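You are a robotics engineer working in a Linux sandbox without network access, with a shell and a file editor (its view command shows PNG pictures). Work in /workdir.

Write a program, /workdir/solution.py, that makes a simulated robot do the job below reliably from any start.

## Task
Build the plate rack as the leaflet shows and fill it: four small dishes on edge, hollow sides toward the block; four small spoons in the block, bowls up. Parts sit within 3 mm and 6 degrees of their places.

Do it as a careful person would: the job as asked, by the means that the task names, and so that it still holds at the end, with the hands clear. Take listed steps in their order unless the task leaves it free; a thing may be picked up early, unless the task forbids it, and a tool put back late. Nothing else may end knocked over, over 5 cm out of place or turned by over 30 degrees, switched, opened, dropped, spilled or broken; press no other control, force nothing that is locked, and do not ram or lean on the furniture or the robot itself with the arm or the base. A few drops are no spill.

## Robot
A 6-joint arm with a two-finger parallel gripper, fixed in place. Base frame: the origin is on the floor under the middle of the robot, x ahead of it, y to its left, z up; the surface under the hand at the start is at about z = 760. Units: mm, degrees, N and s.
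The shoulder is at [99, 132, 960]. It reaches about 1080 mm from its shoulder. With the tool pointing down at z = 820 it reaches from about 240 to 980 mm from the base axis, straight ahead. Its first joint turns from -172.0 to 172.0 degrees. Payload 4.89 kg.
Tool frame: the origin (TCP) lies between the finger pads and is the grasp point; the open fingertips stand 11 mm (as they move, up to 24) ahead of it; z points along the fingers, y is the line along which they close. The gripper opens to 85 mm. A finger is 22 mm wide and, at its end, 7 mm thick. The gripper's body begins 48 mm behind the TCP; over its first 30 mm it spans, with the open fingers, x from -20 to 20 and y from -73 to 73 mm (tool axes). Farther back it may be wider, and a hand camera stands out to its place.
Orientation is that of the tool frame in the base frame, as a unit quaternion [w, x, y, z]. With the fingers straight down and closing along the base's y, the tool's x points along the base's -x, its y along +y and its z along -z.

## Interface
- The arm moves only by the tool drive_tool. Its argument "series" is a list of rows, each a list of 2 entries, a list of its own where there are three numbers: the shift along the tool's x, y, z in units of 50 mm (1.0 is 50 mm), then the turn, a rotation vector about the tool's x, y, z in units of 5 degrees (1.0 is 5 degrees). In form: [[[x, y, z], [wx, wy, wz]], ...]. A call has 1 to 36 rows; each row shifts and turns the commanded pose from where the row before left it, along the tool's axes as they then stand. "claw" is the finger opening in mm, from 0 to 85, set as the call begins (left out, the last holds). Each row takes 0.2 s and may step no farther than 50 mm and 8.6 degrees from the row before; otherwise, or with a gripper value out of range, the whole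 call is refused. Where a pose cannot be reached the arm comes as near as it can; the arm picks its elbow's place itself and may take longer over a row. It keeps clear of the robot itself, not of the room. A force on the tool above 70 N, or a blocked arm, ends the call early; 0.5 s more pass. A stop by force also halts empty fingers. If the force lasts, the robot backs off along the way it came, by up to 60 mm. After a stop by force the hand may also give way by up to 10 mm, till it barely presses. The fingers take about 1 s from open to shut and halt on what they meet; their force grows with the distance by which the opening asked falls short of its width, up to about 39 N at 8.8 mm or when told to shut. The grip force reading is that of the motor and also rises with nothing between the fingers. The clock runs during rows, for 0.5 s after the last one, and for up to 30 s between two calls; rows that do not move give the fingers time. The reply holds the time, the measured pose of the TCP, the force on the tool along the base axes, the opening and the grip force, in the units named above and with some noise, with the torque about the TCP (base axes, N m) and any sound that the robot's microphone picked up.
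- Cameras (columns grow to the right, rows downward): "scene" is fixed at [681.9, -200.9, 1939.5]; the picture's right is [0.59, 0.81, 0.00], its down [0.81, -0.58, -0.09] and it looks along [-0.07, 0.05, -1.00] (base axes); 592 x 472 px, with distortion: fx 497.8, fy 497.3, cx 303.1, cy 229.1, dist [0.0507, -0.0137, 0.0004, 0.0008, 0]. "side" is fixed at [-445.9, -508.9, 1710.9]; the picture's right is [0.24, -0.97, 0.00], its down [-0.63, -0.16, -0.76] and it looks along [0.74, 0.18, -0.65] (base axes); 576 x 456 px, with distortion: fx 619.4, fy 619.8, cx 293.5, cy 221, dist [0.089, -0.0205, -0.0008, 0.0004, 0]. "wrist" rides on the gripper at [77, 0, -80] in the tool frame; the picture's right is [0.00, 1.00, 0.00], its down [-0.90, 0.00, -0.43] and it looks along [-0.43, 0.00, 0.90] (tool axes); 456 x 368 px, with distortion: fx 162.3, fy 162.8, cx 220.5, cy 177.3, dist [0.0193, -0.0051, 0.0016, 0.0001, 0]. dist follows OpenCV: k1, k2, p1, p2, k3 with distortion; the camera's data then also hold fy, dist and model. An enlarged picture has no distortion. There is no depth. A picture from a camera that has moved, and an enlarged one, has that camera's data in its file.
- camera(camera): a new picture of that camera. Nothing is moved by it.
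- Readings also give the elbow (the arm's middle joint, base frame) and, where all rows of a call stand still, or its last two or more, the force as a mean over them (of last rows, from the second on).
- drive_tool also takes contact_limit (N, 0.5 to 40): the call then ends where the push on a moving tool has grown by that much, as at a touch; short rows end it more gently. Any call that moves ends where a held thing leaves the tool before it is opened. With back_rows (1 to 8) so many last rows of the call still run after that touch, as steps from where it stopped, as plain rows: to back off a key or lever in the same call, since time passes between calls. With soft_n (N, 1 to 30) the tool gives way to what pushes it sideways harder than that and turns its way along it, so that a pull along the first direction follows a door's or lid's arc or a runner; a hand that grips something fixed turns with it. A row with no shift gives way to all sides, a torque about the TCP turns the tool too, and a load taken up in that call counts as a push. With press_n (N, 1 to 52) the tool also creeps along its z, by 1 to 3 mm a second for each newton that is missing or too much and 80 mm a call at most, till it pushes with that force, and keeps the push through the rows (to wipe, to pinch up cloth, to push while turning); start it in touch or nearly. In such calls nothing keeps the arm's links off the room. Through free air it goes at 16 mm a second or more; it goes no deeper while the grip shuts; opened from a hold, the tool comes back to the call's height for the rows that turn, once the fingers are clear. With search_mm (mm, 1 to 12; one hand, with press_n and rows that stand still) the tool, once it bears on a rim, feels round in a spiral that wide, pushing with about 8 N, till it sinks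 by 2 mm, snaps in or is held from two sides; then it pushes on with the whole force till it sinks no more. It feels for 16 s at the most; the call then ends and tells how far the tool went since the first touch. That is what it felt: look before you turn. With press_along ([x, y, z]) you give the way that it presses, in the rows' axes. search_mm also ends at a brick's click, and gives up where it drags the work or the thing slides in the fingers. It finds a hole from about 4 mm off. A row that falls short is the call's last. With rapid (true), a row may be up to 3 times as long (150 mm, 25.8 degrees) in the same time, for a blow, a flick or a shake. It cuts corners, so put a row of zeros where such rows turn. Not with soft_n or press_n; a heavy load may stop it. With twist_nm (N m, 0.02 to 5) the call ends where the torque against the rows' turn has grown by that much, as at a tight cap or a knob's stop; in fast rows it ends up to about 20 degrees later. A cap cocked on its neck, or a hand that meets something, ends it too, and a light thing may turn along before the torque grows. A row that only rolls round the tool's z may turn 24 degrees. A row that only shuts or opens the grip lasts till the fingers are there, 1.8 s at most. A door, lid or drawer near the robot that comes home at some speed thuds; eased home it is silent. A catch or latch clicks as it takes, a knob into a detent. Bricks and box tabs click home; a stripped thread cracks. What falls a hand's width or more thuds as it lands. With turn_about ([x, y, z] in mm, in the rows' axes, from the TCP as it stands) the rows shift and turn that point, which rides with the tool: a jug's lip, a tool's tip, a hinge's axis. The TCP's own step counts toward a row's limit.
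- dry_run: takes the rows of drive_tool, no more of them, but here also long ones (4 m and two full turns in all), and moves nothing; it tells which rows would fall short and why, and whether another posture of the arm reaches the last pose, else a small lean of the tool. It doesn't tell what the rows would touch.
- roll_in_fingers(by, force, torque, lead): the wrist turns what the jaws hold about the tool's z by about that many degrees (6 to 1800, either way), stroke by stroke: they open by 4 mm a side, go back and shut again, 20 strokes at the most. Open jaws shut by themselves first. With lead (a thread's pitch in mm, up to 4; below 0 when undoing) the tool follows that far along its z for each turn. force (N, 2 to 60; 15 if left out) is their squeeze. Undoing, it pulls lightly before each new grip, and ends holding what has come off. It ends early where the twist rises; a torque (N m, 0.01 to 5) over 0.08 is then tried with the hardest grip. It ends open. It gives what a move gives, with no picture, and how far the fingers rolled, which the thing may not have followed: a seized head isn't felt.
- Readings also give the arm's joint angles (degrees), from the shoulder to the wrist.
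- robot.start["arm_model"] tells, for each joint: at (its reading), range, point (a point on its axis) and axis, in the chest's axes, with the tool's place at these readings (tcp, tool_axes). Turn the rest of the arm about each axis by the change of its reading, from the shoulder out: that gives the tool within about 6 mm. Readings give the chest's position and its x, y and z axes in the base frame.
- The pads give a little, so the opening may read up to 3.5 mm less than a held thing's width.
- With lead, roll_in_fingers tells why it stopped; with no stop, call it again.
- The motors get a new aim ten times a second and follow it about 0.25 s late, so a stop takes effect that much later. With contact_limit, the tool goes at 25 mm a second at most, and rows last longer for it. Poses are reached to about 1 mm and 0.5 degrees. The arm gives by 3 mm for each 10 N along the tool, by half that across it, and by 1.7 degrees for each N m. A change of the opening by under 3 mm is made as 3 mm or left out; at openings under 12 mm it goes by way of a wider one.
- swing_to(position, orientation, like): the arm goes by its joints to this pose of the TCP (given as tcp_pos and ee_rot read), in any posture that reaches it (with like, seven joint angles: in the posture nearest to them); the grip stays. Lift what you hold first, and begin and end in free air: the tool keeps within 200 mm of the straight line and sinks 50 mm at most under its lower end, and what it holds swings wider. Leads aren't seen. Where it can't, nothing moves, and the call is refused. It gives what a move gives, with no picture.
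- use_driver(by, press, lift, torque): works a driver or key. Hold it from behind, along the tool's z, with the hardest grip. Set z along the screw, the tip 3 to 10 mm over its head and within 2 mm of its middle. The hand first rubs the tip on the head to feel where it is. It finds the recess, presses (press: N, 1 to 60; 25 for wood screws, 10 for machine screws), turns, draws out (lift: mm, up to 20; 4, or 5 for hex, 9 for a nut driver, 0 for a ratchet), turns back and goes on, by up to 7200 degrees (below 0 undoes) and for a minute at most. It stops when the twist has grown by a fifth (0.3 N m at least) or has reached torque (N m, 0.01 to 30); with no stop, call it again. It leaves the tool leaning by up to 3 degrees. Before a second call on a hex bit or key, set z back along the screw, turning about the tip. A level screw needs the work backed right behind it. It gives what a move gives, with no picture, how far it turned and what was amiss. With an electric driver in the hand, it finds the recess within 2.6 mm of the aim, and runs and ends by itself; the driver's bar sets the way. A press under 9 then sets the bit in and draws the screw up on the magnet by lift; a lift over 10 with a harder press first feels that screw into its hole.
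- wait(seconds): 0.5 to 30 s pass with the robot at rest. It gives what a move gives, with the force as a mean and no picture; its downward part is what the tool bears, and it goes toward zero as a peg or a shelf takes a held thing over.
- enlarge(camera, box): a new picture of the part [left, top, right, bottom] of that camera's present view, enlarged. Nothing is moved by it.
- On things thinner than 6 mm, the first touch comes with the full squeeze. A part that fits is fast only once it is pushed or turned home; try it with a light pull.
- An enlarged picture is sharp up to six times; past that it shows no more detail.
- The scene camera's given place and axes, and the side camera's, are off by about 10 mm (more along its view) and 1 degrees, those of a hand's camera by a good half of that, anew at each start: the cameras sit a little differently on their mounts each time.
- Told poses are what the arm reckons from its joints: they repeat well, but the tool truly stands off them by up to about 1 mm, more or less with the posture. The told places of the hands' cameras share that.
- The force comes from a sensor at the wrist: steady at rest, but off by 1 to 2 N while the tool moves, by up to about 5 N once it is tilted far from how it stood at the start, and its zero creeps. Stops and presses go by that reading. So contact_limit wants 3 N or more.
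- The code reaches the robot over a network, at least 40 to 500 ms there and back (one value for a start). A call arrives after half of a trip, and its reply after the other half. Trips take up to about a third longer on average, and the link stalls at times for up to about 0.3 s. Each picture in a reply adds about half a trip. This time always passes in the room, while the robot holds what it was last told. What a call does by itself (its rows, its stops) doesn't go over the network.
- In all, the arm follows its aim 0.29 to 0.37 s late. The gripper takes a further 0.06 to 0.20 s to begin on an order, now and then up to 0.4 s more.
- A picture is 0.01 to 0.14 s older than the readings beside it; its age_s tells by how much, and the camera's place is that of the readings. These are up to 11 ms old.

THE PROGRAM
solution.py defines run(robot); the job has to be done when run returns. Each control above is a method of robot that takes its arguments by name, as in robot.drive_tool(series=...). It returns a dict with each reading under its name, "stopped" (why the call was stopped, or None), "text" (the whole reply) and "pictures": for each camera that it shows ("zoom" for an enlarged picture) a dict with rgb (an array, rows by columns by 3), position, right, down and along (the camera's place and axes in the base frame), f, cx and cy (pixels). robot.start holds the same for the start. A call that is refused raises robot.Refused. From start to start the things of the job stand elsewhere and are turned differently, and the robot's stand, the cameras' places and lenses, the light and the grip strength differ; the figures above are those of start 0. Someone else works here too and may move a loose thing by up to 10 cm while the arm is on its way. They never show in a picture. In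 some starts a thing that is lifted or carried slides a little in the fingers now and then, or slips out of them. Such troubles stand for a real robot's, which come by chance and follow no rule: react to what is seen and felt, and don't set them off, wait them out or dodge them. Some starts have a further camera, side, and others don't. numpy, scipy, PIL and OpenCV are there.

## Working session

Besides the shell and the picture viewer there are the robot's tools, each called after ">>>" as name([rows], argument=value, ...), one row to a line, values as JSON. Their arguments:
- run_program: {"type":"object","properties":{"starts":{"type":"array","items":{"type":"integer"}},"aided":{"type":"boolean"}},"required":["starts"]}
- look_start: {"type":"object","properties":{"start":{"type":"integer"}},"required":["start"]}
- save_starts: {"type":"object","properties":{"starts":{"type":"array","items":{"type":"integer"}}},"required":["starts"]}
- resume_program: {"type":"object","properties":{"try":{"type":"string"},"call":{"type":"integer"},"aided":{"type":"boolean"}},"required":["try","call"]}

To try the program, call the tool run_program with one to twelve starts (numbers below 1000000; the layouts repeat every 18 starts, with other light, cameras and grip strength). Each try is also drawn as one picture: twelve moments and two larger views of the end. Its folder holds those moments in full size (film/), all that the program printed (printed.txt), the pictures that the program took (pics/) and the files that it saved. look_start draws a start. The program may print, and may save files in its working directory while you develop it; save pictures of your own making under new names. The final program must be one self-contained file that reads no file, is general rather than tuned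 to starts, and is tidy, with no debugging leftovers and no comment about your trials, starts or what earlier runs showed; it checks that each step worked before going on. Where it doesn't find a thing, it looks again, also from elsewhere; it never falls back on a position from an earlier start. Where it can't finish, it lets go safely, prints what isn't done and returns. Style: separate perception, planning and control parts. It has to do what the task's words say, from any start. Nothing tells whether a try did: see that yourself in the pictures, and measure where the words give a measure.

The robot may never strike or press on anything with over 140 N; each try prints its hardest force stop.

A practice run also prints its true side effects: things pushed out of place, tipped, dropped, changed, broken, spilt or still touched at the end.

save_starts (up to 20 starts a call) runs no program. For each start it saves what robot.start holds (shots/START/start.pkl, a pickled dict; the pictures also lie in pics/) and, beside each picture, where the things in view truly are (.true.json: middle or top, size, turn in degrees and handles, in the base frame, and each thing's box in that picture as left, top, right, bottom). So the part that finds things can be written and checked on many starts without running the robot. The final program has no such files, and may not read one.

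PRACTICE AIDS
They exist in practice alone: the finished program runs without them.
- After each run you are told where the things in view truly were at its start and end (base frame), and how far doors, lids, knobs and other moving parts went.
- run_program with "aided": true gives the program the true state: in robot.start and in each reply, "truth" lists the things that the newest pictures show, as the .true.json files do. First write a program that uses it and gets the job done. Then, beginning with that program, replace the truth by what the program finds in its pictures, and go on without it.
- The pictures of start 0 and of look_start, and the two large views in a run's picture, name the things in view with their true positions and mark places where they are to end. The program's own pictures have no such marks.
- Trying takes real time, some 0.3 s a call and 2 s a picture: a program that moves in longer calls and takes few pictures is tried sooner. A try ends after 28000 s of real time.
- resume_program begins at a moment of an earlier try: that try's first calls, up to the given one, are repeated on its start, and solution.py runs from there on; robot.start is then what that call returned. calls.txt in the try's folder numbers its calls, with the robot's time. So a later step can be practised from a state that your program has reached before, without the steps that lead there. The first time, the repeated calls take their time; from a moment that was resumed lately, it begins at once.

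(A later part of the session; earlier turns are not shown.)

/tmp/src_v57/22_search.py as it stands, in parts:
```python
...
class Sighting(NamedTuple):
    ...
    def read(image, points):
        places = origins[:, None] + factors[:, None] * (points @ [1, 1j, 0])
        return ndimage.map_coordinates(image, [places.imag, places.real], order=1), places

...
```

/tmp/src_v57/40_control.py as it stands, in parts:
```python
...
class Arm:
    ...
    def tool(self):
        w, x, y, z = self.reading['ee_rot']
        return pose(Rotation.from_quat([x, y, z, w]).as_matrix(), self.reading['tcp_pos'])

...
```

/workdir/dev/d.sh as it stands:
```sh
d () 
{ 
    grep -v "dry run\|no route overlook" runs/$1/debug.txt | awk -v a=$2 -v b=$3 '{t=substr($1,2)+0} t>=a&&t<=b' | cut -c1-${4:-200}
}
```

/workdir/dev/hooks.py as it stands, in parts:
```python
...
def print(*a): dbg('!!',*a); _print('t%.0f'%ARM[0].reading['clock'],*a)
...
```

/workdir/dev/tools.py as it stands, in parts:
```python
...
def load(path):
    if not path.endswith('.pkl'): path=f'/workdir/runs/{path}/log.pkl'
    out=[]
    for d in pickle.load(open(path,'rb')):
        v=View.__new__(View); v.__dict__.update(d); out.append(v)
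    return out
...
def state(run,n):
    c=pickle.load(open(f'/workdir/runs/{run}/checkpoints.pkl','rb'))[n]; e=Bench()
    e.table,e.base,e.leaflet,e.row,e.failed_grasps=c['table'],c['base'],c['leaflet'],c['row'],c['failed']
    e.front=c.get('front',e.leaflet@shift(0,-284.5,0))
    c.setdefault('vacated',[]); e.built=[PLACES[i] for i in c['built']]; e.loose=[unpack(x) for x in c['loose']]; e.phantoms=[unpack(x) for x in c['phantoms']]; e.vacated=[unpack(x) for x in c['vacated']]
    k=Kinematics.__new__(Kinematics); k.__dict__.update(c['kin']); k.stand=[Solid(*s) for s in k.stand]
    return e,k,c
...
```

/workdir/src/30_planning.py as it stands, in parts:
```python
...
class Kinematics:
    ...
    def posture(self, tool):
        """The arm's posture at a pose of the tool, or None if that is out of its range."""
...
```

>>> run_program(starts=[184,183,186,188])

```text
start 184: the program ran to its end; ended at 407 s after 284 calls; force stops 0; side effects: rack spoon is still touched; picture: runs/070_start184/film.png
truly, at the start (base frame, mm): plate rack base middle [651.0, -339.0, 776.0], turned -135.0 degrees; wire divider middle [500.0, -490.0, 833.0], turned -135.0 degrees; wire divider middle [477.0, -513.0, 833.0], turned -135.0 degrees; wire divider middle [454.0, -536.0, 833.0], turned -135.0 degrees; wire divider middle [432.0, -558.0, 833.0], turned -135.0 degrees; wire divider middle [409.0, -581.0, 833.0], turned -135.0 degrees; small steel dish middle [926.0, 21.0, 777.0], turned 43.0 degrees; small steel dish middle [804.0, -92.0, 777.0], turned 43.0 degrees; small steel dish middle [1085.0, -74.0, 777.0], turned -145.0 degrees; small steel dish middle [957.0, -231.0, 777.0], turned 52.0 degrees; spoon block middle [491.0, -296.0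, 790.0], turned 101.0 degrees; small steel spoon middle [354.0, -570.0, 778.0], turned -135.0 degrees; small steel spoon middle [331.0, -593.0, 778.0], turned -135.0 degrees; small steel spoon middle [308.0, -615.0, 778.0], turned -135.0 degrees; small steel spoon middle [286.0, -638.0, 778.0], turned -135.0 degrees; small blue board middle [385.0, -548.0, 771.0], turned -135.0 degrees
truly, at the end (base frame, mm): plate rack base middle [651.0, -339.0, 776.0], turned -135.0 degrees; wire divider middle [500.0, -491.0, 833.0], turned -135.0 degrees; wire divider middle [477.0, -513.0, 833.0], turned -135.0 degrees; wire divider middle [455.0, -536.0, 833.0], turned -135.0 degrees; wire divider middle [432.0, -558.0, 833.0], turned -135.0 degrees; wire divider middle [410.0, -581.0, 833.0], turned -135.0 degrees; small steel dish middle [926.0, 21.0, 777.0], turned 43.0 degrees; small steel dish middle [804.0, -92.0, 777.0], turned 43.0 degrees; small steel dish middle [1085.0, -74.0, 777.0], turned -145.0 degrees; small steel dish middle [957.0, -231.0, 777.0], turned 52.0 degrees; spoon block middle [491.0, -296.0, 790.0], turned 101.0 degrees; small steel spoon middle [356.0, -568.0, 778.0], turned -135.0 degrees; small steel spoon middle [333.0, -591.0, 778.0], turned -135.0 degrees; small steel spoon middle [310.0, -614.0, 778.0], turned -135.0 degrees; small steel spoon middle [220.0, -713.0, 797.0], turned -131.0 degrees; orange flask middle [315.0, -887.0, 884.0], turned 45.0 degrees
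t174 case 31 7
t228 mishap it is not in the fingers as it should be
t318 mishap it does not come up
t407 picked at attempt 2 direct False w 10.5

start 183: the program ran to its end; ended at 649 s after 380 calls; force stops 0; side effects: rack spoon is still touched; picture: runs/070_start183/film.png
truly, at the start (base frame, mm): plate rack base middle [544.0, -233.0, 776.0], turned -135.0 degrees; wire divider middle [394.0, -384.0, 833.0], turned -135.0 degrees; wire divider middle [371.0, -407.0, 833.0], turned -135.0 degrees; wire divider middle [348.0, -429.0, 833.0], turned -135.0 degrees; wire divider middle [326.0, -452.0, 833.0], turned -135.0 degrees; wire divider middle [303.0, -475.0, 833.0], turned -135.0 degrees; small steel dish middle [811.0, 118.0, 777.0], turned 46.0 degrees; small steel dish middle [696.0, -1.0, 777.0], turned 46.0 degrees; small steel dish middle [986.0, -35.0, 777.0], turned -113.0 degrees; small steel dish middle [838.0, -145.0, 777.0], turned 53.0 degrees; spoon block middle [342.0, -253.0, 796.0], turned -66.0 degrees; small steel spoon middle [248.0, -464.0, 778.0], turned -135.0 degrees; small steel spoon middle [225.0, -487.0, 778.0], turned -135.0 degrees; small steel spoon middle [202.0, -509.0, 778.0], turned -135.0 degrees; small steel spoon middle [180.0, -532.0, 778.0], turned -135.0 degrees; small blue board middle [279.0, -442.0, 771.0], turned -135.0 degrees
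truly, at the end (base frame, mm): plate rack base middle [544.0, -233.0, 776.0], turned -135.0 degrees; wire divider middle [392.0, -386.0, 833.0], turned -135.0 degrees; wire divider middle [369.0, -409.0, 833.0], turned -135.0 degrees; wire divider middle [347.0, -431.0, 833.0], turned -135.0 degrees; wire divider middle [324.0, -454.0, 833.0], turned -135.0 degrees; wire divider middle [301.0, -476.0, 833.0], turned -135.0 degrees; small steel dish middle [811.0, 118.0, 777.0], turned 46.0 degrees; small steel dish middle [696.0, -1.0, 777.0], turned 46.0 degrees; small steel dish middle [986.0, -35.0, 777.0], turned -113.0 degrees; small steel dish middle [838.0, -145.0, 777.0], turned 53.0 degrees; spoon block middle [342.0, -252.0, 796.0], turned -66.0 degrees; small steel spoon middle [248.0, -464.0, 778.0], turned -135.0 degrees; small steel spoon middle [225.0, -487.0, 778.0], turned -135.0 degrees; small steel spoon middle [202.0, -509.0, 778.0], turned -135.0 degrees; small steel spoon middle [90.0, -613.0, 797.0], turned -139.0 degrees; orange flask middle [209.0, -781.0, 884.0], turned 45.0 degrees
t213 case 28 0
t283 mishap the fingers met something beside it
t386 mishap the fingers met something beside it
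t499 mishap the fingers met something beside it
t649 picked at attempt 3 direct False w 10.5

start 186: the program ran to its end; ended at 472 s after 402 calls; force stops 1, the hardest at 76 N; side effects: none; picture: runs/070_start186/film.png
truly, at the start (base frame, mm): plate rack base middle [509.0, -269.0, 776.0], turned -135.0 degrees; wire divider middle [358.0, -420.0, 833.0], turned -135.0 degrees; wire divider middle [336.0, -442.0, 833.0], turned -135.0 degrees; wire divider middle [313.0, -465.0, 833.0], turned -135.0 degrees; wire divider middle [290.0, -487.0, 833.0], turned -135.0 degrees; wire divider middle [268.0, -510.0, 833.0], turned -135.0 degrees; small steel dish middle [765.0, 74.0, 777.0], turned 45.0 degrees; small steel dish middle [648.0, -44.0, 777.0], turned 45.0 degrees; small steel dish middle [938.0, -47.0, 777.0], turned 80.0 degrees; small steel dish middle [798.0, -208.0, 777.0], turned -124.0 degrees; spoon block middle [344.0, -240.0, 790.0], turned 110.0 degrees; small steel spoon middle [212.0, -499.0, 778.0], turned -135.0 degrees; small steel spoon middle [190.0, -522.0, 778.0], turned -135.0 degrees; small steel spoon middle [167.0, -545.0, 778.0], turned -135.0 degrees; small steel spoon middle [144.0, -567.0, 778.0], turned -135.0 degrees; lid middle [173.0, -817.0, 997.0], turned 45.0 degrees
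truly, at the end (base frame, mm): plate rack base middle [509.0, -269.0, 776.0], turned -135.0 degrees; wire divider middle [360.0, -419.0, 833.0], turned -135.0 degrees; wire divider middle [337.0, -441.0, 833.0], turned -135.0 degrees; wire divider middle [314.0, -464.0, 833.0], turned -135.0 degrees; wire divider middle [292.0, -486.0, 833.0], turned -135.0 degrees; wire divider middle [269.0, -508.0, 833.0], turned -135.0 degrees; small steel dish middle [765.0, 74.0, 777.0], turned 45.0 degrees; small steel dish middle [648.0, -44.0, 777.0], turned 45.0 degrees; small steel dish middle [938.0, -47.0, 777.0], turned 80.0 degrees; small steel dish middle [798.0, -208.0, 777.0], turned -124.0 degrees; spoon block middle [344.0, -240.0, 790.0], turned 110.0 degrees; small steel spoon middle [215.0, -496.0, 778.0], turned -135.0 degrees; small steel spoon middle [192.0, -519.0, 778.0], turned -135.0 degrees; small steel spoon middle [170.0, -541.0, 778.0], turned -135.0 degrees; small steel spoon middle [35.0, -576.0, 762.0], turned -135.0 degrees; small blue board middle [247.0, -474.0, 771.0], turned -135.0 degrees
t179 case 31 7
t246 picked at attempt 0 direct True w 10.4
t263 again, as if missed
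t344 mishap the fingers met something beside it
t451 mishap no way was found to a near view
t463 mishap the arm was stopped: stopped in row 14: the force on the tool passed its limit at 76 N (the readings are from after the stop); the commanded pose is now the measured one

start 188: the program ran to its end; ended at 360 s after 228 calls; force stops 0; side effects: rack spoon is still touched; picture: runs/070_start188/film.png
truly, at the start (base frame, mm): plate rack base middle [615.0, -163.0, 776.0], turned -135.0 degrees; wire divider middle [464.0, -313.0, 833.0], turned -135.0 degrees; wire divider middle [442.0, -336.0, 833.0], turned -135.0 degrees; wire divider middle [419.0, -359.0, 833.0], turned -135.0 degrees; wire divider middle [396.0, -381.0, 833.0], turned -135.0 degrees; wire divider middle [374.0, -404.0, 833.0], turned -135.0 degrees; small steel dish middle [880.0, 183.0, 777.0], turned 45.0 degrees; small steel dish middle [762.0, 67.0, 777.0], turned 45.0 degrees; small steel dish middle [1053.0, 85.0, 777.0], turned 61.0 degrees; small steel dish middle [878.0, -51.0, 777.0], turned 45.0 degrees; spoon block middle [463.0, -136.0, 790.0], turned -38.0 degrees; small steel spoon middle [318.0, -393.0, 778.0], turned -135.0 degrees; small steel spoon middle [296.0, -416.0, 778.0], turned -135.0 degrees; small steel spoon middle [273.0, -438.0, 778.0], turned -135.0 degrees; small steel spoon middle [250.0, -461.0, 778.0], turned -135.0 degrees; plate rack leaflet middle [718.0, -324.0, 893.0], turned -135.0 degrees
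truly, at the end (base frame, mm): plate rack base middle [615.0, -163.0, 776.0], turned -135.0 degrees; wire divider middle [463.0, -315.0, 833.0], turned -135.0 degrees; wire divider middle [440.0, -338.0, 833.0], turned -135.0 degrees; wire divider middle [417.0, -360.0, 833.0], turned -135.0 degrees; wire divider middle [395.0, -383.0, 833.0], turned -135.0 degrees; wire divider middle [372.0, -406.0, 833.0], turned -135.0 degrees; small steel dish middle [880.0, 183.0, 777.0], turned 45.0 degrees; small steel dish middle [762.0, 67.0, 777.0], turned 45.0 degrees; small steel dish middle [1053.0, 85.0, 777.0], turned 61.0 degrees; small steel dish middle [878.0, -51.0, 777.0], turned 45.0 degrees; spoon block middle [463.0, -136.0, 790.0], turned -38.0 degrees; small steel spoon middle [318.0, -393.0, 778.0], turned -135.0 degrees; small steel spoon middle [296.0, -416.0, 778.0], turned -135.0 degrees; small steel spoon middle [273.0, -438.0, 778.0], turned -135.0 degrees; small steel spoon middle [205.0, -502.0, 796.0], turned -139.0 degrees; small blue board middle [350.0, -371.0, 771.0], turned -135.0 degrees
t200 case 28 0
t260 mishap the fingers met something beside it
t360 picked at attempt 1 direct False w 10.6
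```

```bash
cd /workdir; source dev/d.sh; for s in 184 183 186; do echo == $s; d 070_start$s 200 700 150 | grep -v "fit confirm"; done
```

```text
== 184
t209   fit inspect spoon* [29, 30, 31, 32] q0.69 n384 [ 1. -3. -4.] [16. -1. -2.] [ 263. -662.  764.] tilt 16
t218 == take spoon w 19.5  merit 13 rest [469. -47.] z [ 0.   -0.28 -0.96] at [-19.   5.  19.]
t223   creep True [ 0.14 -0.74  7.45] F [-0.2, -0.1, 0.2]
t226 grip 0 [ 247.8 -649.5  790.8] F [-0.16, 0.01, 0.02] w 0.0 g 26.0  
t228 !! mishap it is not in the fingers as it should be
t232 grip 10 [ 248.  -650.   825.6] F [-0.28, -0.15, -0.67] w 9.9 g 0.0  
t237 == pick spoon w 9.9 #1
t257   fit inspect spoon* [34, 35, 36, 37] q0.68 n384 [-0. -0. -0.] [-2. -0. -0.] [ 263. -662.  764.] tilt 15
t267   creep False [ 0.13 -0.32  6.27] F [-0.8, 0.1, 0.3]
t273   wipe [-18.3 -23.   -0.2] asked [-19.21 -22.96  -0.1 ]
t273  [ 280.8 -716.3  788.4] F [1.81, 2.38, 7.99] w 0.0 g 22.8  
t294   fit inspect spoon* [38, 39, 40, 41] q0.60 n384 [ 1. -2. -1.] [-27.   0.  -0.] [ 243. -687.  762.] tilt 13
t305 == take spoon w 20.1  merit 8 direct z [-0.71  0.   -0.71] at [-2.  0. 18.]
t315   creep True [ 5.91 -3.2   7.41] F [-0.7, -1.5, 1.8]
t317 grip 0 [ 250.2 -685.6  787.8] F [-0.31, -1.76, 3.2] w 0.0 g 22.8  
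t318   stop {'contact_limit': 12} [ 250.3 -685.7  800. ] F [-0.5, -1.2, 0.8] w 0.0 g 26.6 stopped in row 4: the held thing left the tool; th 
t318 !! mishap it does not come up
t322 grip 10 [ 250.3 -685.6  799.9] F [-0.64, -1.3, 0.66] w 9.9 g 0.1  
t327 == pick spoon w 9.9 #2
t347   fit inspect spoon* [43, 44, 45, 46] q0.57 n384 [-1. -5. -3.] [-4.  0. -0.] [ 239. -690.  761.] tilt 16
t360   creep False [-0.02 -0.55  9.75] F [0.2, -0.5, 0.6]
t366   wipe [-18.9 -22.1  -0.4] asked [-19.54 -22.67  -0.2 ]
t366  [ 256.4 -744.   788.4] F [1.87, 0.67, 6.13] w 0.0 g 22.8  
t388   fit inspect spoon* [47, 48, 49, 50] q0.65 n384 [0. 1. 2.] [38. -1. -0.] [ 220. -712.  763.] tilt 22
t395 == take spoon w 20.1  merit 13 rest [469. -47.] z [ 0.   -0.37 -0.93] at [-19.   7.  18.]
t402   creep True [-0.81  0.23  3.02] F [0.2, -0.9, 0.4]
t404 grip 0 [ 204.9 -698.9  784.7] F [-0.09, -0.66, 0.73] w 10.5 g 32.6  
t407 !! picked at attempt 2 direct False w 10.5
== 183
t206   creep True [ 0.19 -0.25  0.7 ] F [0.6, 1.2, -2.6]
t209 grip 0 [ 178.2 -530.1  798.6] F [0.58, 1.32, -2.27] w 10.5 g 37.9  
t213   load [28] q0.84 [ 0.09  0.11 -0.03] [-0.02  0.15 -0.19]
t213 !! case 28 0
t222   creep False [ 0.01 -0.57  5.13] F [0.0, 1.6, -1.8]
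t224 grip 15.5 [ 158.3 -550.4  792.8] F [-0.15, 1.36, -1.51] w 15.7 g 0.1  
t230 == pick spoon w 15.7 #0
t257   fit inspect spoon* [29, 30, 31, 32] q0.65 n384 [ 0. -3. -5.] [-11.  -0.  -4.] [ 157. -553.  763.] tilt 11
t270 == take spoon w 20.5  merit 15 direct z [-0.71  0.   -0.71] at [-2.  0. 18.]
t283   creep False [10.81 -8.27 14.02] F [0.1, 1.5, -1.5]
t283 !! mishap the fingers met something beside it
t286 grip 30.5 [ 169.2 -558.   795.8] F [-1.13, 1.16, 0.2] w 30.5 g 0.1  
t292 == pick spoon w 30.5 #1
t319   fit inspect spoon* [34, 35, 36, 37] q0.67 n384 [-0.  0. -0.] [ 2. -0. -0.] [ 157. -553.  763.] tilt 9
t332   creep False [ 0.1  -0.62  7.9 ] F [0.1, 1.5, 0.4]
t338   wipe [-21.8 -18.9  -0.4] asked [-22.71 -19.7   -0.1 ]
t338  [ 166.5 -608.7  788.6] F [3.12, 2.26, 6.38] w 0.0 g 27.6  
t365   fit inspect spoon* [38, 39, 40, 41] q0.62 n384 [ 1.  1. -2.] [-8.  0. -0.] [ 135. -573.  761.] tilt 17
t378 == take spoon w 20.0  merit 13 direct z [-0.71  0.   -0.71] at [-2.  0. 18.]
t386   creep False [ 7.66 -4.84  9.68] F [1.4, 2.3, -1.7]
t386 !! mishap the fingers met something beside it
t390 grip 30 [ 145.5 -573.2  789.1] F [-0.23, 1.42, 0.69] w 29.7 g 0.0  
t396 == pick spoon w 30.0 #2
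t423   fit inspect spoon* [43, 44, 45, 46] q0.60 n384 [ 0. -0. -0.] [-2.  0.  0.] [ 135. -573.  761.] tilt 19
t440   creep False [-0.02  0.2   9.97] F [1.3, 1.0, 0.2]
t446   wipe [-21.9 -19.4   0.1] asked [-22.8  -19.59   0.  ]
t446  [ 144.2 -628.2  788.8] F [3.11, 2.97, 6.88] w 0.0 g 28.1  
t477   fit inspect spoon* [47, 48, 49, 50] q0.63 n384 [0. 1. 1.] [ 1. -0.  0.] [ 113. -592.  761.] tilt 18
t491 == take spoon w 20.0  merit 3 direct z [-0.71  0.   -0.71] at [-2.  0. 18.]
t499   creep False [ 8.58 -5.17  9.62] F [0.6, 2.2, -1.2]
t499 !! mishap the fingers met something beside it
t503 grip 30 [ 124.6 -592.4  789.5] F [-0.44, 1.21, 0.71] w 29.7 g 0.1  
t509 == pick spoon w 30.0 #3
t536   fit inspect spoon* [52, 53, 54, 55] q0.63 n384 [-0.  0. -0.] [ 1. -0. -0.] [ 113. -592.  761.] tilt 17
t554   creep False [0.15 0.12 9.43] F [0.5, 1.8, -0.9]
t560   wipe [-22.6 -20.2  -0.1] asked [-22.76 -19.55   0.  ]
t560  [ 121.8 -647.9  788.7] F [2.57, 2.38, 6.21] w 0.0 g 28.1  
t577 no route views_of [  48.78 -544.89  885.32] 34 89
t599 no route views_of [  14.08 -593.75  885.32] 23 69
t599 no route views_of [   9.43 -552.1   868.17] 23 75
t629   fit inspect spoon* [61, 62, 63, 64] q0.69 n384 [ 1. -1.  0.] [34.  2.  0.] [  90. -612.  762.] tilt 17
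t636 == take spoon w 20.0  merit 24 rest [468. -45.] z [ 0.   -0.3  -0.95] at [-19.   6.  19.]
t644   creep True [ 0.51 -0.17  2.74] F [0.8, 1.2, 0.2]
t646 grip 0 [  78.6 -598.4  784.6] F [0.62, 1.63, 0.3] w 10.5 g 37.8  
t649 !! picked at attempt 3 direct False w 10.5
== 186
t218   fit inspect spoon* [29, 30, 31, 32] q0.62 n384 [-1. -3. -5.] [ 4. -1. -4.] [ 120. -591.  762.] tilt 4
t230 == take spoon w 19.5  merit 6 direct z [-0.71  0.   -0.71] at [-2.  0. 18.]
t240   creep True [ 3.24 -3.2   4.83] F [0.2, -0.7, 0.2]
t242 grip 0 [ 121.1 -593.3  785.4] F [0.29, -0.63, 0.24] w 10.4 g 24.1  
t246   load [34] q0.68 [0.3  0.21 0.02] [-0.01  0.23 -0.51]
t246 !! picked at attempt 0 direct True w 10.4
t255   creep True [-0.57  0.45  0.08] F [-0.2, -0.6, -0.2]
t257 grip 19 [ 120.2 -592.7  785.5] F [0.1, -0.81, -0.12] w 19.2 g 0.1  
t263 !! again, as if missed
t263 == pick spoon w 19.2 #1
t285   fit inspect spoon* [35, 36, 37, 38] q0.62 n384 [-1.  0.  0.] [-2.  0.  0.] [ 120. -590.  762.] tilt 2
t297   creep False [-0.19  0.14  7.9 ] F [-0.9, 0.1, 0.8]
t303   wipe [-19.2 -22.4   0. ] asked [-19.97 -22.38  -0.1 ]
t303  [ 135.7 -643.9  788.2] F [1.7, 1.75, 6.43] w 0.0 g 14.3  
t326   fit inspect spoon* [39, 40, 41, 42] q0.59 n384 [ 0. -0. -2.] [-19.  -1.   0.] [ 100. -613.  761.] tilt 17
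t338 == take spoon w 20.0  merit 14 direct z [-0.77  0.   -0.64] at [-0.  0. 17.]
t344   creep False [10.38 -5.52 10.31] F [0.0, 0.7, 2.6]
t344 !! mishap the fingers met something beside it
t347 grip 29.5 [ 112.7 -614.1  787.2] F [-0.86, 0.06, 3.27] w 29.9 g 0.0  
t353 == pick spoon w 29.6 #2
t376   fit inspect spoon* [44, 45, 46, 47] q0.58 n384 [0. 0. 0.] [-1.  0.  0.] [ 100. -613.  761.] tilt 17
t389   creep False [-0.46  0.12  4.47] F [-0.1, 0.2, -0.3]
t394   wipe [-18.8 -22.    0. ] asked [-19.91 -22.34   0.  ]
t394  [ 116.6 -665.8  783.4] F [2.87, 4.55, 8.08] w 0.0 g 19.5  
t406 no route views_of [  37.58 -533.8   862.99] 84 67
t406 no route views_of [  65.89 -506.72  836.99] 84 44
t414 no route views_of [  39.83 -570.36  890.13] 79 94
t414 no route views_of [   9.34 -546.26  858.7 ] 79 60
t414 no route views_of [  41.5  -515.76  842.98] 79 47
t419 no route views_of [  24.49 -604.55  896.81] 87 75
t419 no route views_of [  -4.17 -574.5   868.99] 87 70
t419 no route views_of [  27.62 -540.15  864.42] 87 66
t419 no route views_of [  27.77 -624.92  901.07] 87 94
t433 no route views_of [  -4.74 -683.48  874.25] 72 76
t433 no route views_of [ -14.15 -637.02  877.25] 72 78
t433 no route views_of [  40.66 -589.15  898.19] 72 66
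t433 no route views_of [  31.51 -549.73  874.25] 72 76
t433 no route views_of [  77.97 -540.32  877.25] 72 74
t447 no route views_of [   7.49 -578.74  879.34] 82 85
t447 no route views_of [   3.22 -542.3   849.94] 82 53
t451 no route views_of [  18.57 -542.31  861.29] 64 64
t451 no route views_of [  20.51 -583.79  888.62] 64 90
t451 no route views_of [ -21.28 -593.54  862.99] 64 67
t451 no route views_of [ -20.42 -554.38  836.99] 64 44
t451 no route views_of [   4.54 -571.02  873.4 ] 64 79
t451 no route views_of [   6.16 -617.8   890.13] 64 63
t451 no route views_of [ -32.44 -622.32  858.7 ] 64 60
t451 no route views_of [ -31.27 -578.02  842.98] 64 47
t451 !! mishap no way was found to a near view
t458 grip 30 [  47.1 -529.9  863.1] F [-1.55, 1.27, 0.88] w 29.9 g 0.1  
t459 == pick spoon w 29.9 #3
t463   stop {'claw': 20} [  63.  -569.   784.6] F [-0.1, 0.5, 2.9] w 30.7 g 0.1 stopped in row 14: the force on the tool passed it 
t463 !! mishap the arm was stopped: stopped in row 14: the force on the tool passed its limit at 76 N (the readings are from after the stop); the comm
t466 grip 39.6 [  62.3 -568.7  785.5] F [-1.17, 0.99, 3.75] w 40.8 g 0.0  
```

View /workdir/runs/070_start186/film.png

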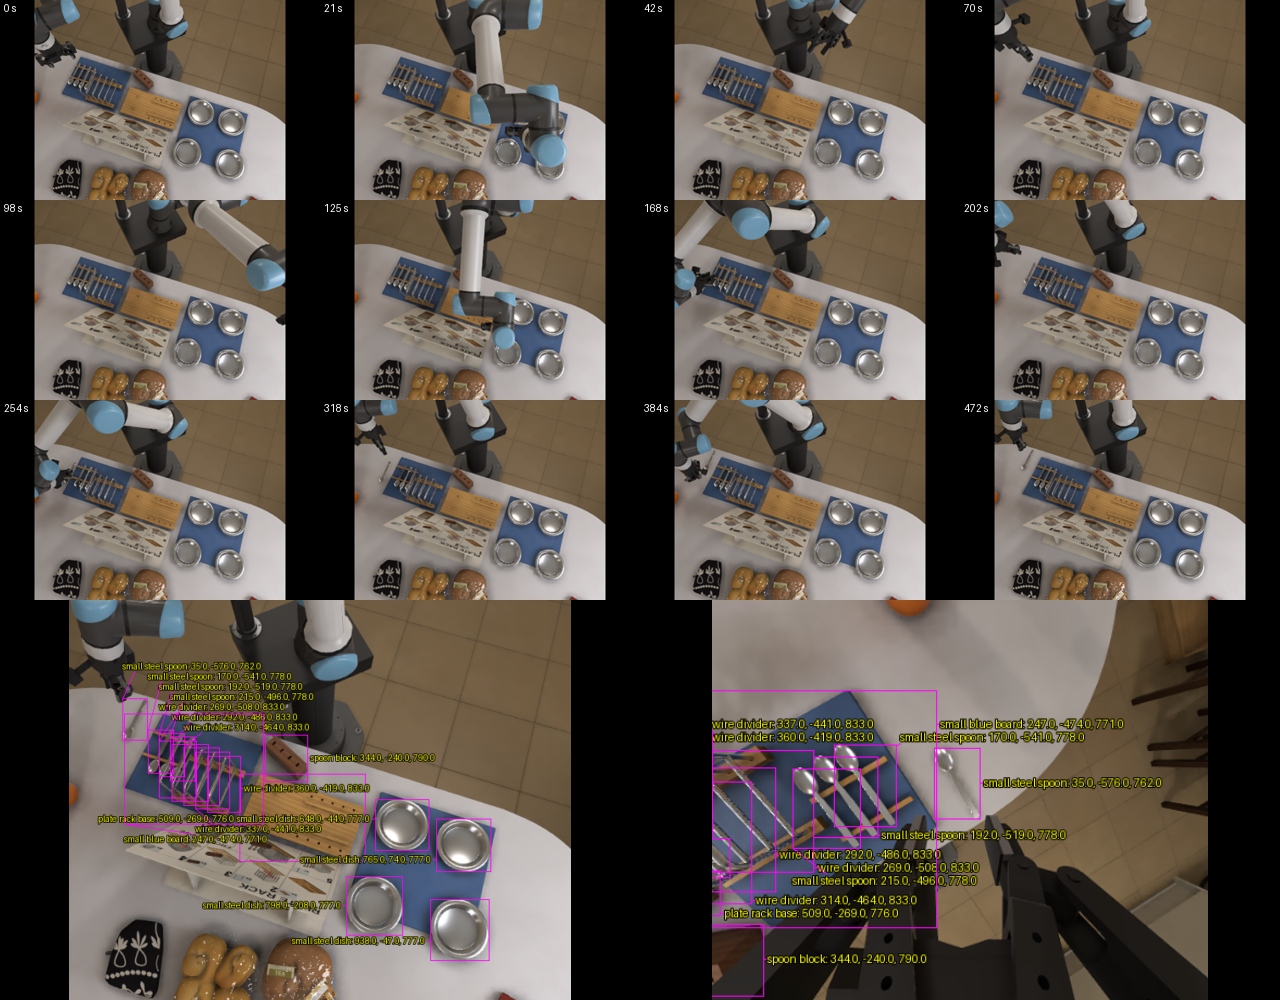

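```bash
cd /workdir; awk '{t=substr($1,2)+0} t>=392' runs/070_start186/debug.txt | grep -v "no route" | uniq -c | cut -c1-130 | tail -50; tail -22 runs/070_start186/calls.txt | tr '\n' ';'; sed -n 1,76p src/40_control.py; sed -n 1,150p src/30_planning.py
```

```text
      1 t394   wipe [-18.8 -22.    0. ] asked [-19.91 -22.34   0.  ]
      1 t394  [ 116.6 -665.8  783.4] F [2.87, 4.55, 8.08] w 0.0 g 19.5  
      4 t406 dry run refused [  37.58 -533.8   862.99]
      4 t406 dry run refused [  65.89 -506.72  836.99]
      4 t414 dry run refused [  39.83 -570.36  890.13]
      4 t414 dry run refused [   9.34 -546.26  858.7 ]
      4 t414 dry run refused [  41.5  -515.76  842.98]
      4 t419 dry run refused [  24.49 -604.55  896.81]
      4 t419 dry run refused [  -4.17 -574.5   868.99]
      4 t419 dry run refused [  27.62 -540.15  864.42]
      4 t419 dry run refused [  27.77 -624.92  901.07]
      4 t433 dry run refused [ -14.15 -637.02  877.25]
      4 t433 dry run refused [  40.66 -589.15  898.19]
      4 t433 dry run refused [  31.51 -549.73  874.25]
      4 t433 dry run refused [  77.97 -540.32  877.25]
      4 t447 dry run refused [   7.49 -578.74  879.34]
      4 t447 dry run refused [   3.22 -542.3   849.94]
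      4 t451 dry run refused [  18.57 -542.31  861.29]
      4 t451 dry run refused [  20.51 -583.79  888.62]
      4 t451 dry run refused [ -21.28 -593.54  862.99]
      4 t451 dry run refused [ -20.42 -554.38  836.99]
      4 t451 dry run refused [   4.54 -571.02  873.4 ]
      4 t451 dry run refused [   6.16 -617.8   890.13]
      4 t451 dry run refused [ -32.44 -622.32  858.7 ]
      4 t451 dry run refused [ -31.27 -578.02  842.98]
      1 t451 !! mishap no way was found to a near view
      1 t458 grip 30 [  47.1 -529.9  863.1] F [-1.55, 1.27, 0.88] w 29.9 g 0.1  
      1 t459 == pick spoon w 29.9 #3
      1 t463   stop {'claw': 20} [  63.  -569.   784.6] F [-0.1, 0.5, 2.9] w 30.7 g 0.1 stopped in row 14: the force on the tool p
      1 t463 !! mishap the arm was stopped: stopped in row 14: the force on the tool passed its limit at 76 N (the readings are fr
      1 t466 grip 39.6 [  62.3 -568.7  785.5] F [-1.17, 0.99, 3.75] w 40.8 g 0.0  
381 453.7 s dry_run;382 453.8 s dry_run;383 453.9 s dry_run;384 454.0 s dry_run;385 454.1 s dry_run;386 454.2 s dry_run;387 454.4 s dry_run;388 454.5 s dry_run;389 454.6 s dry_run;390 454.7 s dry_run;391 455.6 s drive_tool;392 456.7 s drive_tool;393 457.6 s drive_tool;394 458.5 s drive_tool;395 459.4 s drive_tool;396 459.5 s dry_run;397 462.9 s drive_tool;398 463.8 s drive_tool;399 465.3 s drive_tool;400 466.2 s drive_tool;401 468.1 s drive_tool;402 471.8 s drive_tool;

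# ----------------------------------------------------------------------------------------
# Control: the arm and its camera
# ----------------------------------------------------------------------------------------


class Mishap(Exception):
    """A step did not go as it should."""


class Arm:
    """Moves the tool and keeps track of the pose that it was last told to take."""

    def __init__(self, robot):
        self.robot, self.reading = robot, robot.start
        self.aim = self.tool

    @property
    def tool(self):
        w, x, y, z = self.reading['ee_rot']
        return pose(Rotation.from_quat([x, y, z, w]).as_matrix(), self.reading['tcp_pos'])

    @property
    def opening(self):
        return self.reading['width']

    def call(self, control, **arguments):
        try:
            return getattr(self.robot, control)(**arguments)
        except self.robot.Refused as refusal:
            raise Mishap(f'{control} was refused: {refusal}') from refusal

    def rows(self, poses):
        steps = [inverse(a) @ b for a, b in zip([self.aim] + poses, poses)]
        return [[(step[:3, 3] / 50).tolist(), (rotation_vector(step) / 5).tolist()] for step in steps]

    def can_follow(self, poses):
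        every = len(poses) // 36 + 1
        return 'would fall short' not in self.call('dry_run', series=self.rows(poses[::-every][::-1]))

    def follow(self, poses, **options):
        """Goes through the poses; tells whether nothing stopped the arm."""
        while poses:
            batch, poses = poses[:36], poses[36:]
            self.reading = self.call('drive_tool', series=self.rows(batch), **options)
            if self.reading['stopped']:
                self.aim = self.tool
                return False
            self.aim = batch[-1]
        return True

    def travel(self, poses, step=48, **options):
        """A long move through free air; tells whether the arm arrived."""
        for _ in range(3):
            rows = lines([self.aim] + poses, step, 8)
            if not self.follow(rows + rows[-1:], **options):
                raise Mishap(f'the arm was stopped: {self.reading["stopped"]}')
            distance, angle = apart(self.tool, poses[-1])
            if distance < 4 and angle < 2:
                self.aim = blend(self.aim, self.tool, 0.4)
                return True
            self.aim, poses = self.tool, poses[-1:]
        return False

    def move(self, goal, step=20, **options):
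        return self.follow(line(self.aim, goal, step, step / 4), **options)

    def creep(self, goal, near=1.5, push=8):
        """Feels its way toward the goal; tells whether it came that near to it."""
        for force in (4, push):
            arrived = self.move(goal, 3, contact_limit=force)
            if arrived or apart(self.tool, goal)[0] < near:
                break
        self.rest()
        return apart(self.tool, goal)[0] < near + arrived


# ----------------------------------------------------------------------------------------
# Planning: the arm's postures, what is in its way, routes and grasps
# ----------------------------------------------------------------------------------------


class Posture(NamedTuple):
    angles: np.ndarray      # the first joint, the wrist's pitch and roll, and the last joint
    limbs: np.ndarray       # balls that cover the arm
    spare: float            # the angle that is left to the nearest limit


class Kinematics:
    """The arm with its elbow up, from the model that the robot gives of itself."""

    STRETCHED, FOLDED = 11, 162.5   # the elbow's useful range: folded further, the forearm meets the shoulder

    def __init__(self, start):
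        model = start['arm_model']
        chest = pose(np.array(start['chest axes']).T, start['chest position'])
        self.foot, shoulder, _, elbow, forearm, link, wrist = apply(chest, model['point'])
        left = chest[:3, :3] @ model['axis'][1]
        self.shoulder_side, self.elbow_side, self.wrist_side = (np.array([shoulder, elbow, wrist]) - self.foot) @ left
        self.upper_arm = np.linalg.norm(np.cross(elbow - shoulder, left))
        self.forearm = np.linalg.norm(np.cross(forearm - elbow, left))
        pointing = chest[:3, :3] @ model['axis'][6]
        self.link = np.linalg.norm(np.cross(wrist - link, pointing))
        self.hand = (apply(chest, model['tcp']) - link) @ pointing
        self.low, self.high = np.delete(np.array(model['range']), 2, 0).T
        self.stand = [Solid(shift(self.foot - 50 * UP), (72, 72, 120), True),
                      Solid(shift(self.foot - [110, 0, 260]), (210, 130, 100))]

    @staticmethod
    def attitude(angles):
        swing, pitch, roll, spin = angles
        return turn(UP, swing) @ turn(EY, -pitch) @ turn(EX, roll) @ TOOL_DOWN @ turn(UP, spin)

    def posture(self, tool):
        """The arm's posture at a pose of the tool, or None if that is out of its range."""
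        x, z = tool[:3, 0], tool[:3, 2]
        wrist = tool[:3, 3] - self.hand * z - self.foot
        reach = np.hypot(wrist[0], wrist[1])
        if reach < self.wrist_side + 40:
            return None
        swing = bearing(wrist) - np.degrees(np.arcsin(self.wrist_side / reach))
        ahead, left = heading(swing), heading(swing + 90)
        roll = np.degrees(np.arcsin(np.clip(z @ left, -1, 1)))
        if abs(roll) > 80:
            return None
        link = unit(np.cross(z, left))
        pitch = bearing([link @ ahead, link[2]])
        spin = bearing([-link @ x, np.cross(link, z) @ x])
        joint = wrist - self.link * link
        span = np.hypot(joint @ ahead, joint[2])
        bend = (span ** 2 - self.upper_arm ** 2 - self.forearm ** 2) / (2 * self.upper_arm * self.forearm)
        if abs(bend) >= 1:
            return None
        bend = np.arccos(bend)
        lean = np.arctan2(joint @ ahead, joint[2])
        lean -= np.arctan2(np.sin(bend), self.upper_arm / self.forearm + np.cos(bend))
        joints = np.array([swing, np.degrees(lean), np.degrees(bend), np.degrees(lean + bend) + pitch, 90 + roll, spin])
        spare = min(*joints - self.low, *self.high - joints, joints[2] - self.STRETCHED, self.FOLDED - joints[2],
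                    75 - abs(roll))
        if spare < -3:
            return None
        elbow = self.upper_arm * (np.sin(lean) * ahead + np.cos(lean) * UP)
        end = joint - (self.wrist_side - self.elbow_side) * left
        limbs = np.r_[beads(self.shoulder_side * left, elbow + self.shoulder_side * left, 9, 55),
                      beads(elbow + self.elbow_side * left, end, 11, 43),
                      beads(end - 22 * left, joint, 5, 44),
                      beads(joint - 22 * link, wrist, 4, 44)]
        return Posture(np.array([swing, pitch, roll, spin]), moved_balls(shift(self.foot), limbs), spare)


def gap_between(first, second):
    apart_by = np.linalg.norm(first[:, None, :3] - second[None, :, :3], axis=2)
    return (apart_by - first[:, None, 3] - second[None, :, 3]).min()


class Planner:
    """Judges poses and finds routes among the solids that it is given, for the arm and its load."""

    def __init__(self, kinematics, solids, load=None):
        self.kinematics, self.solids, self.load = kinematics, solids, load

    def clearance(self, tool, extras=None):
        """The least gap that the arm leaves, with further balls that ride with the tool.

        A joint's limit counts like a thing in the way.  The load's gap counts twice, so that it is carried low.
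        """
        posture = self.kinematics.posture(tool)
        if posture is None:
            return -np.inf
        limbs = posture.limbs
        hand = moved_balls(tool, PALM if extras is None else np.r_[PALM, extras])
        gaps = [distances(np.r_[limbs[9:], hand], self.solids).min(),
                distances(np.r_[limbs[16:], hand], self.kinematics.stand).min(),
                gap_between(limbs[:20], hand[3:]),
                gap_between(limbs[:9], np.r_[limbs[24:], hand[:3]]) + 10,
                8 * (posture.spare - 4)]
        if self.load:
            carried = moved_balls(tool @ self.load.pose, self.load.kind.balls)
            gaps += [2 * distances(carried, self.solids + self.kinematics.stand).min(),
                     gap_between(limbs[:20], carried)]
        return min(gaps)

    def lifted(self, tool, height):
        """The pose raised to the height, and drawn in toward the robot as far as its reach demands."""
        raised = shift(0, 0, max(height - tool[2, 3], 0)) @ tool
        for back in range(0, 300, 15) if height > tool[2, 3] else []:
            choice = shift(-back * level(tool[:3, 3] - self.kinematics.foot)) @ raised
            posture = self.kinematics.posture(choice)
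            if posture and posture.spare > 7:
                return choice
        return raised

    def path(self, start, goal, height, bulge):
        """Poses that rise to the height, cross while the wrist turns, and sink, with eased corners."""
        ends = [self.kinematics.posture(tool) for tool in (start, goal)]
        a, b = start[:3, 3], goal[:3, 3]
        spin = apart(start, goal)[1] if None in ends else np.abs(ends[1].angles - ends[0].angles)[1:].sum()
        over_a, over_b = (self.lifted(tool, height)[:3, 3] for tool in (start, goal))
        middle = (over_a + over_b) / 2 + bulge * level(a + b)
        keys = np.c_[[a, over_a, middle, over_b, b], [0, 0, 0.5, 1, 1]]
        steps = np.diff(keys, axis=0)
        times = np.r_[0, np.cumsum(np.maximum(np.linalg.norm(steps[:, :3], axis=1) / 38, steps[:, 3] * spin / 6))]
        marks = np.linspace(0, times[-1], int(np.ceil(times[-1])) + 1)
        keys = np.array([np.interp(marks, times + 1e-9 * np.arange(5), column) for column in keys.T]).T
        keys = ndimage.convolve1d(np.r_[keys, keys[-1:]], [0.25, 0.5, 0.25], axis=0, mode='nearest')
        poses = []
        for *place, share in keys:
            attitude = blend(start, goal, share) if None in ends else \
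                self.kinematics.attitude((1 - share) * ends[0].angles + share * ends[1].angles)
            poses.append(pose(attitude[:3, :3], place))
        return poses

    def routes(self, start, goal, extras):
        """Free routes between two poses, the short and roomy ones first."""
        limits = [max(self.clearance(tool, extras), -60) for tool in (start, goal)]
        if limits[1] < -2:
            return
        top = max(start[2, 3], goal[2, 3])
        shapes = [(-np.inf, 0)] + [(top + rise, bulge) for bulge in (0, -90, 90)
                                   for rise in (0, 20, 45, 80, 130, 200, 300)]
        tight = []
        for shape in shapes:
            poses = self.path(start, goal, *shape)
            checked = poses + [blend(a, b, 0.5) for a, b in zip([start] + poses, poses)]
            wanted = np.full(len(checked), 30.0)
```

```bash
cd /workdir; cat > /tmp/t182.py <<'EOF'
exec(open('/workdir/dev/tools.py').read().split("if __name__")[0])
st=pickle.load(open(sorted(glob.glob('shots/*/start.pkl'))[0],'rb')); print(st['arm_model']['range'])
e,k,c=state('070_start186',-1)
for v in load('070_start186')[33:]:
    p=k.posture(v.tool); print(v.index,v.caller,'t%.0f'%v.clock,v.tool[:3,3].round(),p and p.angles.round(),p and round(p.spare))
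S=pickle.load(open('runs/070_start186/stuck.pkl','rb'))
for s in S:
    a,b=k.posture(s[1]),k.posture(s[2]); print(s[1][:3,3].round(),a.angles.round(),'->',s[2][:3,3].round(),b.angles.round())
EOF
python /tmp/t182.py; sed -n 150,174p src/30_planning.py
```

```text
[[-170.0, 170.0], [-95.0, 112.0], [0.0, 0.0], [2.0, 164.0], [-66.0, 273.0], [-170.0, 170.0], [-175.0, 175.0]]
33 confirm t231 [ 137. -610.  809.] [-85. -37. -26. -36.] 49
34 check_load t246 [ 121. -593.  821.] [-86. -36. -27. -37.] 48
35 views_of t274 [ 111. -560.  909.] [-97.  -8.  -3. 162.] 13
36 views_of t278 [  73. -533.  893.] [-110.   -2.   15.  148.] 27
37 views_of t281 [  99. -497.  878.] [-106.   18.    9.  154.] 21
38 views_of t285 [ 137. -520.  894.] [-91.   9. -12. 166.] 9
39 views_of t315 [  92. -582.  907.] [-99.  -7.  -3. 162.] 13
40 views_of t318 [  55. -554.  891.] [-111.   -2.   15.  150.] 25
41 views_of t322 [  82. -519.  877.] [-107.   18.    9.  156.] 19
42 views_of t326 [ 119. -543.  894.] [-92.   9. -13. 166.] 9
43 confirm t339 [ 130. -623.  802.] [-82. -36. -39. -19.] 36
44 views_of t366 [  94. -582.  908.] [-99.  -7.  -3. 162.] 13
45 views_of t369 [  55. -553.  891.] [-111.   -2.   15.  150.] 25
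46 views_of t373 [  83. -518.  876.] [-107.   18.    9.  155.] 20
47 views_of t376 [ 120. -542.  892.] [-92.   9. -12. 166.] 9
48 views_of t406 [  74. -558.  888.] [-103.   12.    2.  160.] 15
49 views_of t410 [ 102. -527.  860.] [-95.  29. -11. 166.] 9
50 views_of t414 [  72. -537.  872.] [-106.   21.    7.  160.] 15
51 views_of t419 [  56. -567.  892.] [-108.    5.    9.  156.] 19
52 views_of t428 [  35. -675.  898.] [-106.   -1.    7.   22.] 64
53 views_of t443 [  90. -583.  901.] [-92.  10. -20. 125.] 50
54 views_of t447 [  55. -569.  893.] [-103.   16.   -3.  116.] 44
55 views_of t451 [  47. -530.  863.] [-110.   34.    8.  111.] 24
[  74. -557.  888.] [-103.   12.    2.  160.] -> [  38. -534.  863.] [-118.   15.   24.  146.]
[  74. -557.  888.] [-103.   12.    2.  160.] -> [  66. -507.  837.] [-113.   37.   17.  155.]
[  72. -536.  873.] [-106.   21.    7.  160.] -> [  40. -570.  890.] [-112.    1.   14.  150.]
[  72. -536.  873.] [-106.   21.    7.  160.] -> [   9. -546.  859.] [-125.   -2.   34.  137.]
[  72. -536.  873.] [-106.   21.    7.  160.] -> [  41. -516.  843.] [-122.   23.   31.  149.]
[  56. -567.  892.] [-108.    5.    9.  156.] -> [  24. -605.  897.] [-112.  -15.   14.  147.]
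[  56. -567.  892.] [-108.    5.    9.  156.] -> [  -4. -574.  869.] [-123.  -17.   31.  137.]
[  56. -567.  892.] [-108.    5.    9.  156.] -> [  28. -540.  864.] [-121.    7.   29.  147.]
[  56. -567.  892.] [-108.    5.    9.  156.] -> [  28. -625.  901.] [-112.   16.   16.   20.]
[  -1. -683.  876.] [-114.  -13.   21.    8.] -> [  -5. -683.  874.] [-115.  -14.   22.    7.]
[  -1. -683.  876.] [-114.  -13.   21.    8.] -> [ -14. -637.  877.] [-121.   -0.   34.    4.]
[  -1. -683.  876.] [-114.  -13.   21.    8.] -> [  41. -589.  898.] [-105.    7.    1.  112.]
[  -1. -683.  876.] [-114.  -13.   21.    8.] -> [  32. -550.  874.] [-113.   23.   12.  104.]
[  -1. -683.  876.] [-114.  -13.   21.    8.] -> [  78. -540.  877.] [-96.  31. -14. 115.]
[  55. -569.  893.] [-103.   16.   -3.  116.] -> [   7. -579.  879.] [-116.    5.   17.  101.]
[  55. -569.  893.] [-103.   16.   -3.  116.] -> [   3. -542.  850.] [-124.   19.   31.   96.]
[  47. -530.  863.] [-110.   34.    7.  111.] -> [  19. -542.  861.] [-119.   22.   22.  105.]
[  47. -530.  863.] [-110.   34.    7.  111.] -> [  21. -584.  889.] [-112.    6.   11.  107.]
[  47. -530.  863.] [-110.   34.    7.  111.] -> [ -21. -594.  863.] [-122.  -10.   27.   92.]
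[  47. -530.  863.] [-110.   34.    7.  111.] -> [ -20. -554.  837.] [-129.    2.   40.   89.]
[  47. -530.  863.] [-110.   34.    7.  111.] -> [   5. -571.  873.] [-118.    6.   21.  103.]
[  47. -530.  863.] [-110.   34.    7.  111.] -> [   6. -618.  890.] [-112.  -10.   11.  104.]
[  47. -530.  863.] [-110.   34.    7.  111.] -> [ -32. -622.  859.] [-120.  -25.   24.   92.]
[  47. -530.  863.] [-110.   34.    7.  111.] -> [ -31. -578.  843.] [-127.  -13.   36.   89.]
            wanted = np.full(len(checked), 30.0)
            for end, limit in zip((start, goal), limits):
                aside = [np.hypot(*(tool - end)[:2, 3]) + 2 * apart(end, tool)[1] for tool in checked]
                wanted = np.minimum(wanted, limit + np.array(aside) / 4 - 2)
            gaps = np.array([self.clearance(tool, extras) for tool in checked])
            if np.all(gaps >= wanted):
                yield poses
            elif np.all(gaps >= np.minimum(wanted, 10)):
                tight.append((np.min(gaps - wanted), poses))
        for _, poses in sorted(tight, key=lambda entry: -entry[0]):
            yield poses

    def viewpoints(self, mount, target, distance, count, extras):
        """Sets of poses that see the target from so many sides, the nearest and most upright first."""
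        slants = [(0, 0)] + [(degrees, way) for degrees in (20, 40) for way in range(0, 360, 45)]
        wishes = sorted(itertools.product((0, 180, 45, -45, 90, -90, 135, -135), slants),
                        key=lambda wish: min(abs(wish[0]), 190 - abs(wish[0])) + 3 * wish[1][0])
        for further, (spin, (degrees, way)) in itertools.product((0, 80, 170), wishes):
            middle = turn(heading(way), degrees) @ frame([0, 0, 0], -UP, -level(target)) @ turn(UP, spin)
            tools = [view_pose(mount, target, distance + further, middle @ turn(heading(360 * side / count), 14))
                     for side in range(count)]
            if all(self.clearance(tool, extras) > 22 for tool in tools):
                yield tools

    def vantages(self, mount, target, distance, azimuth, extras):
```

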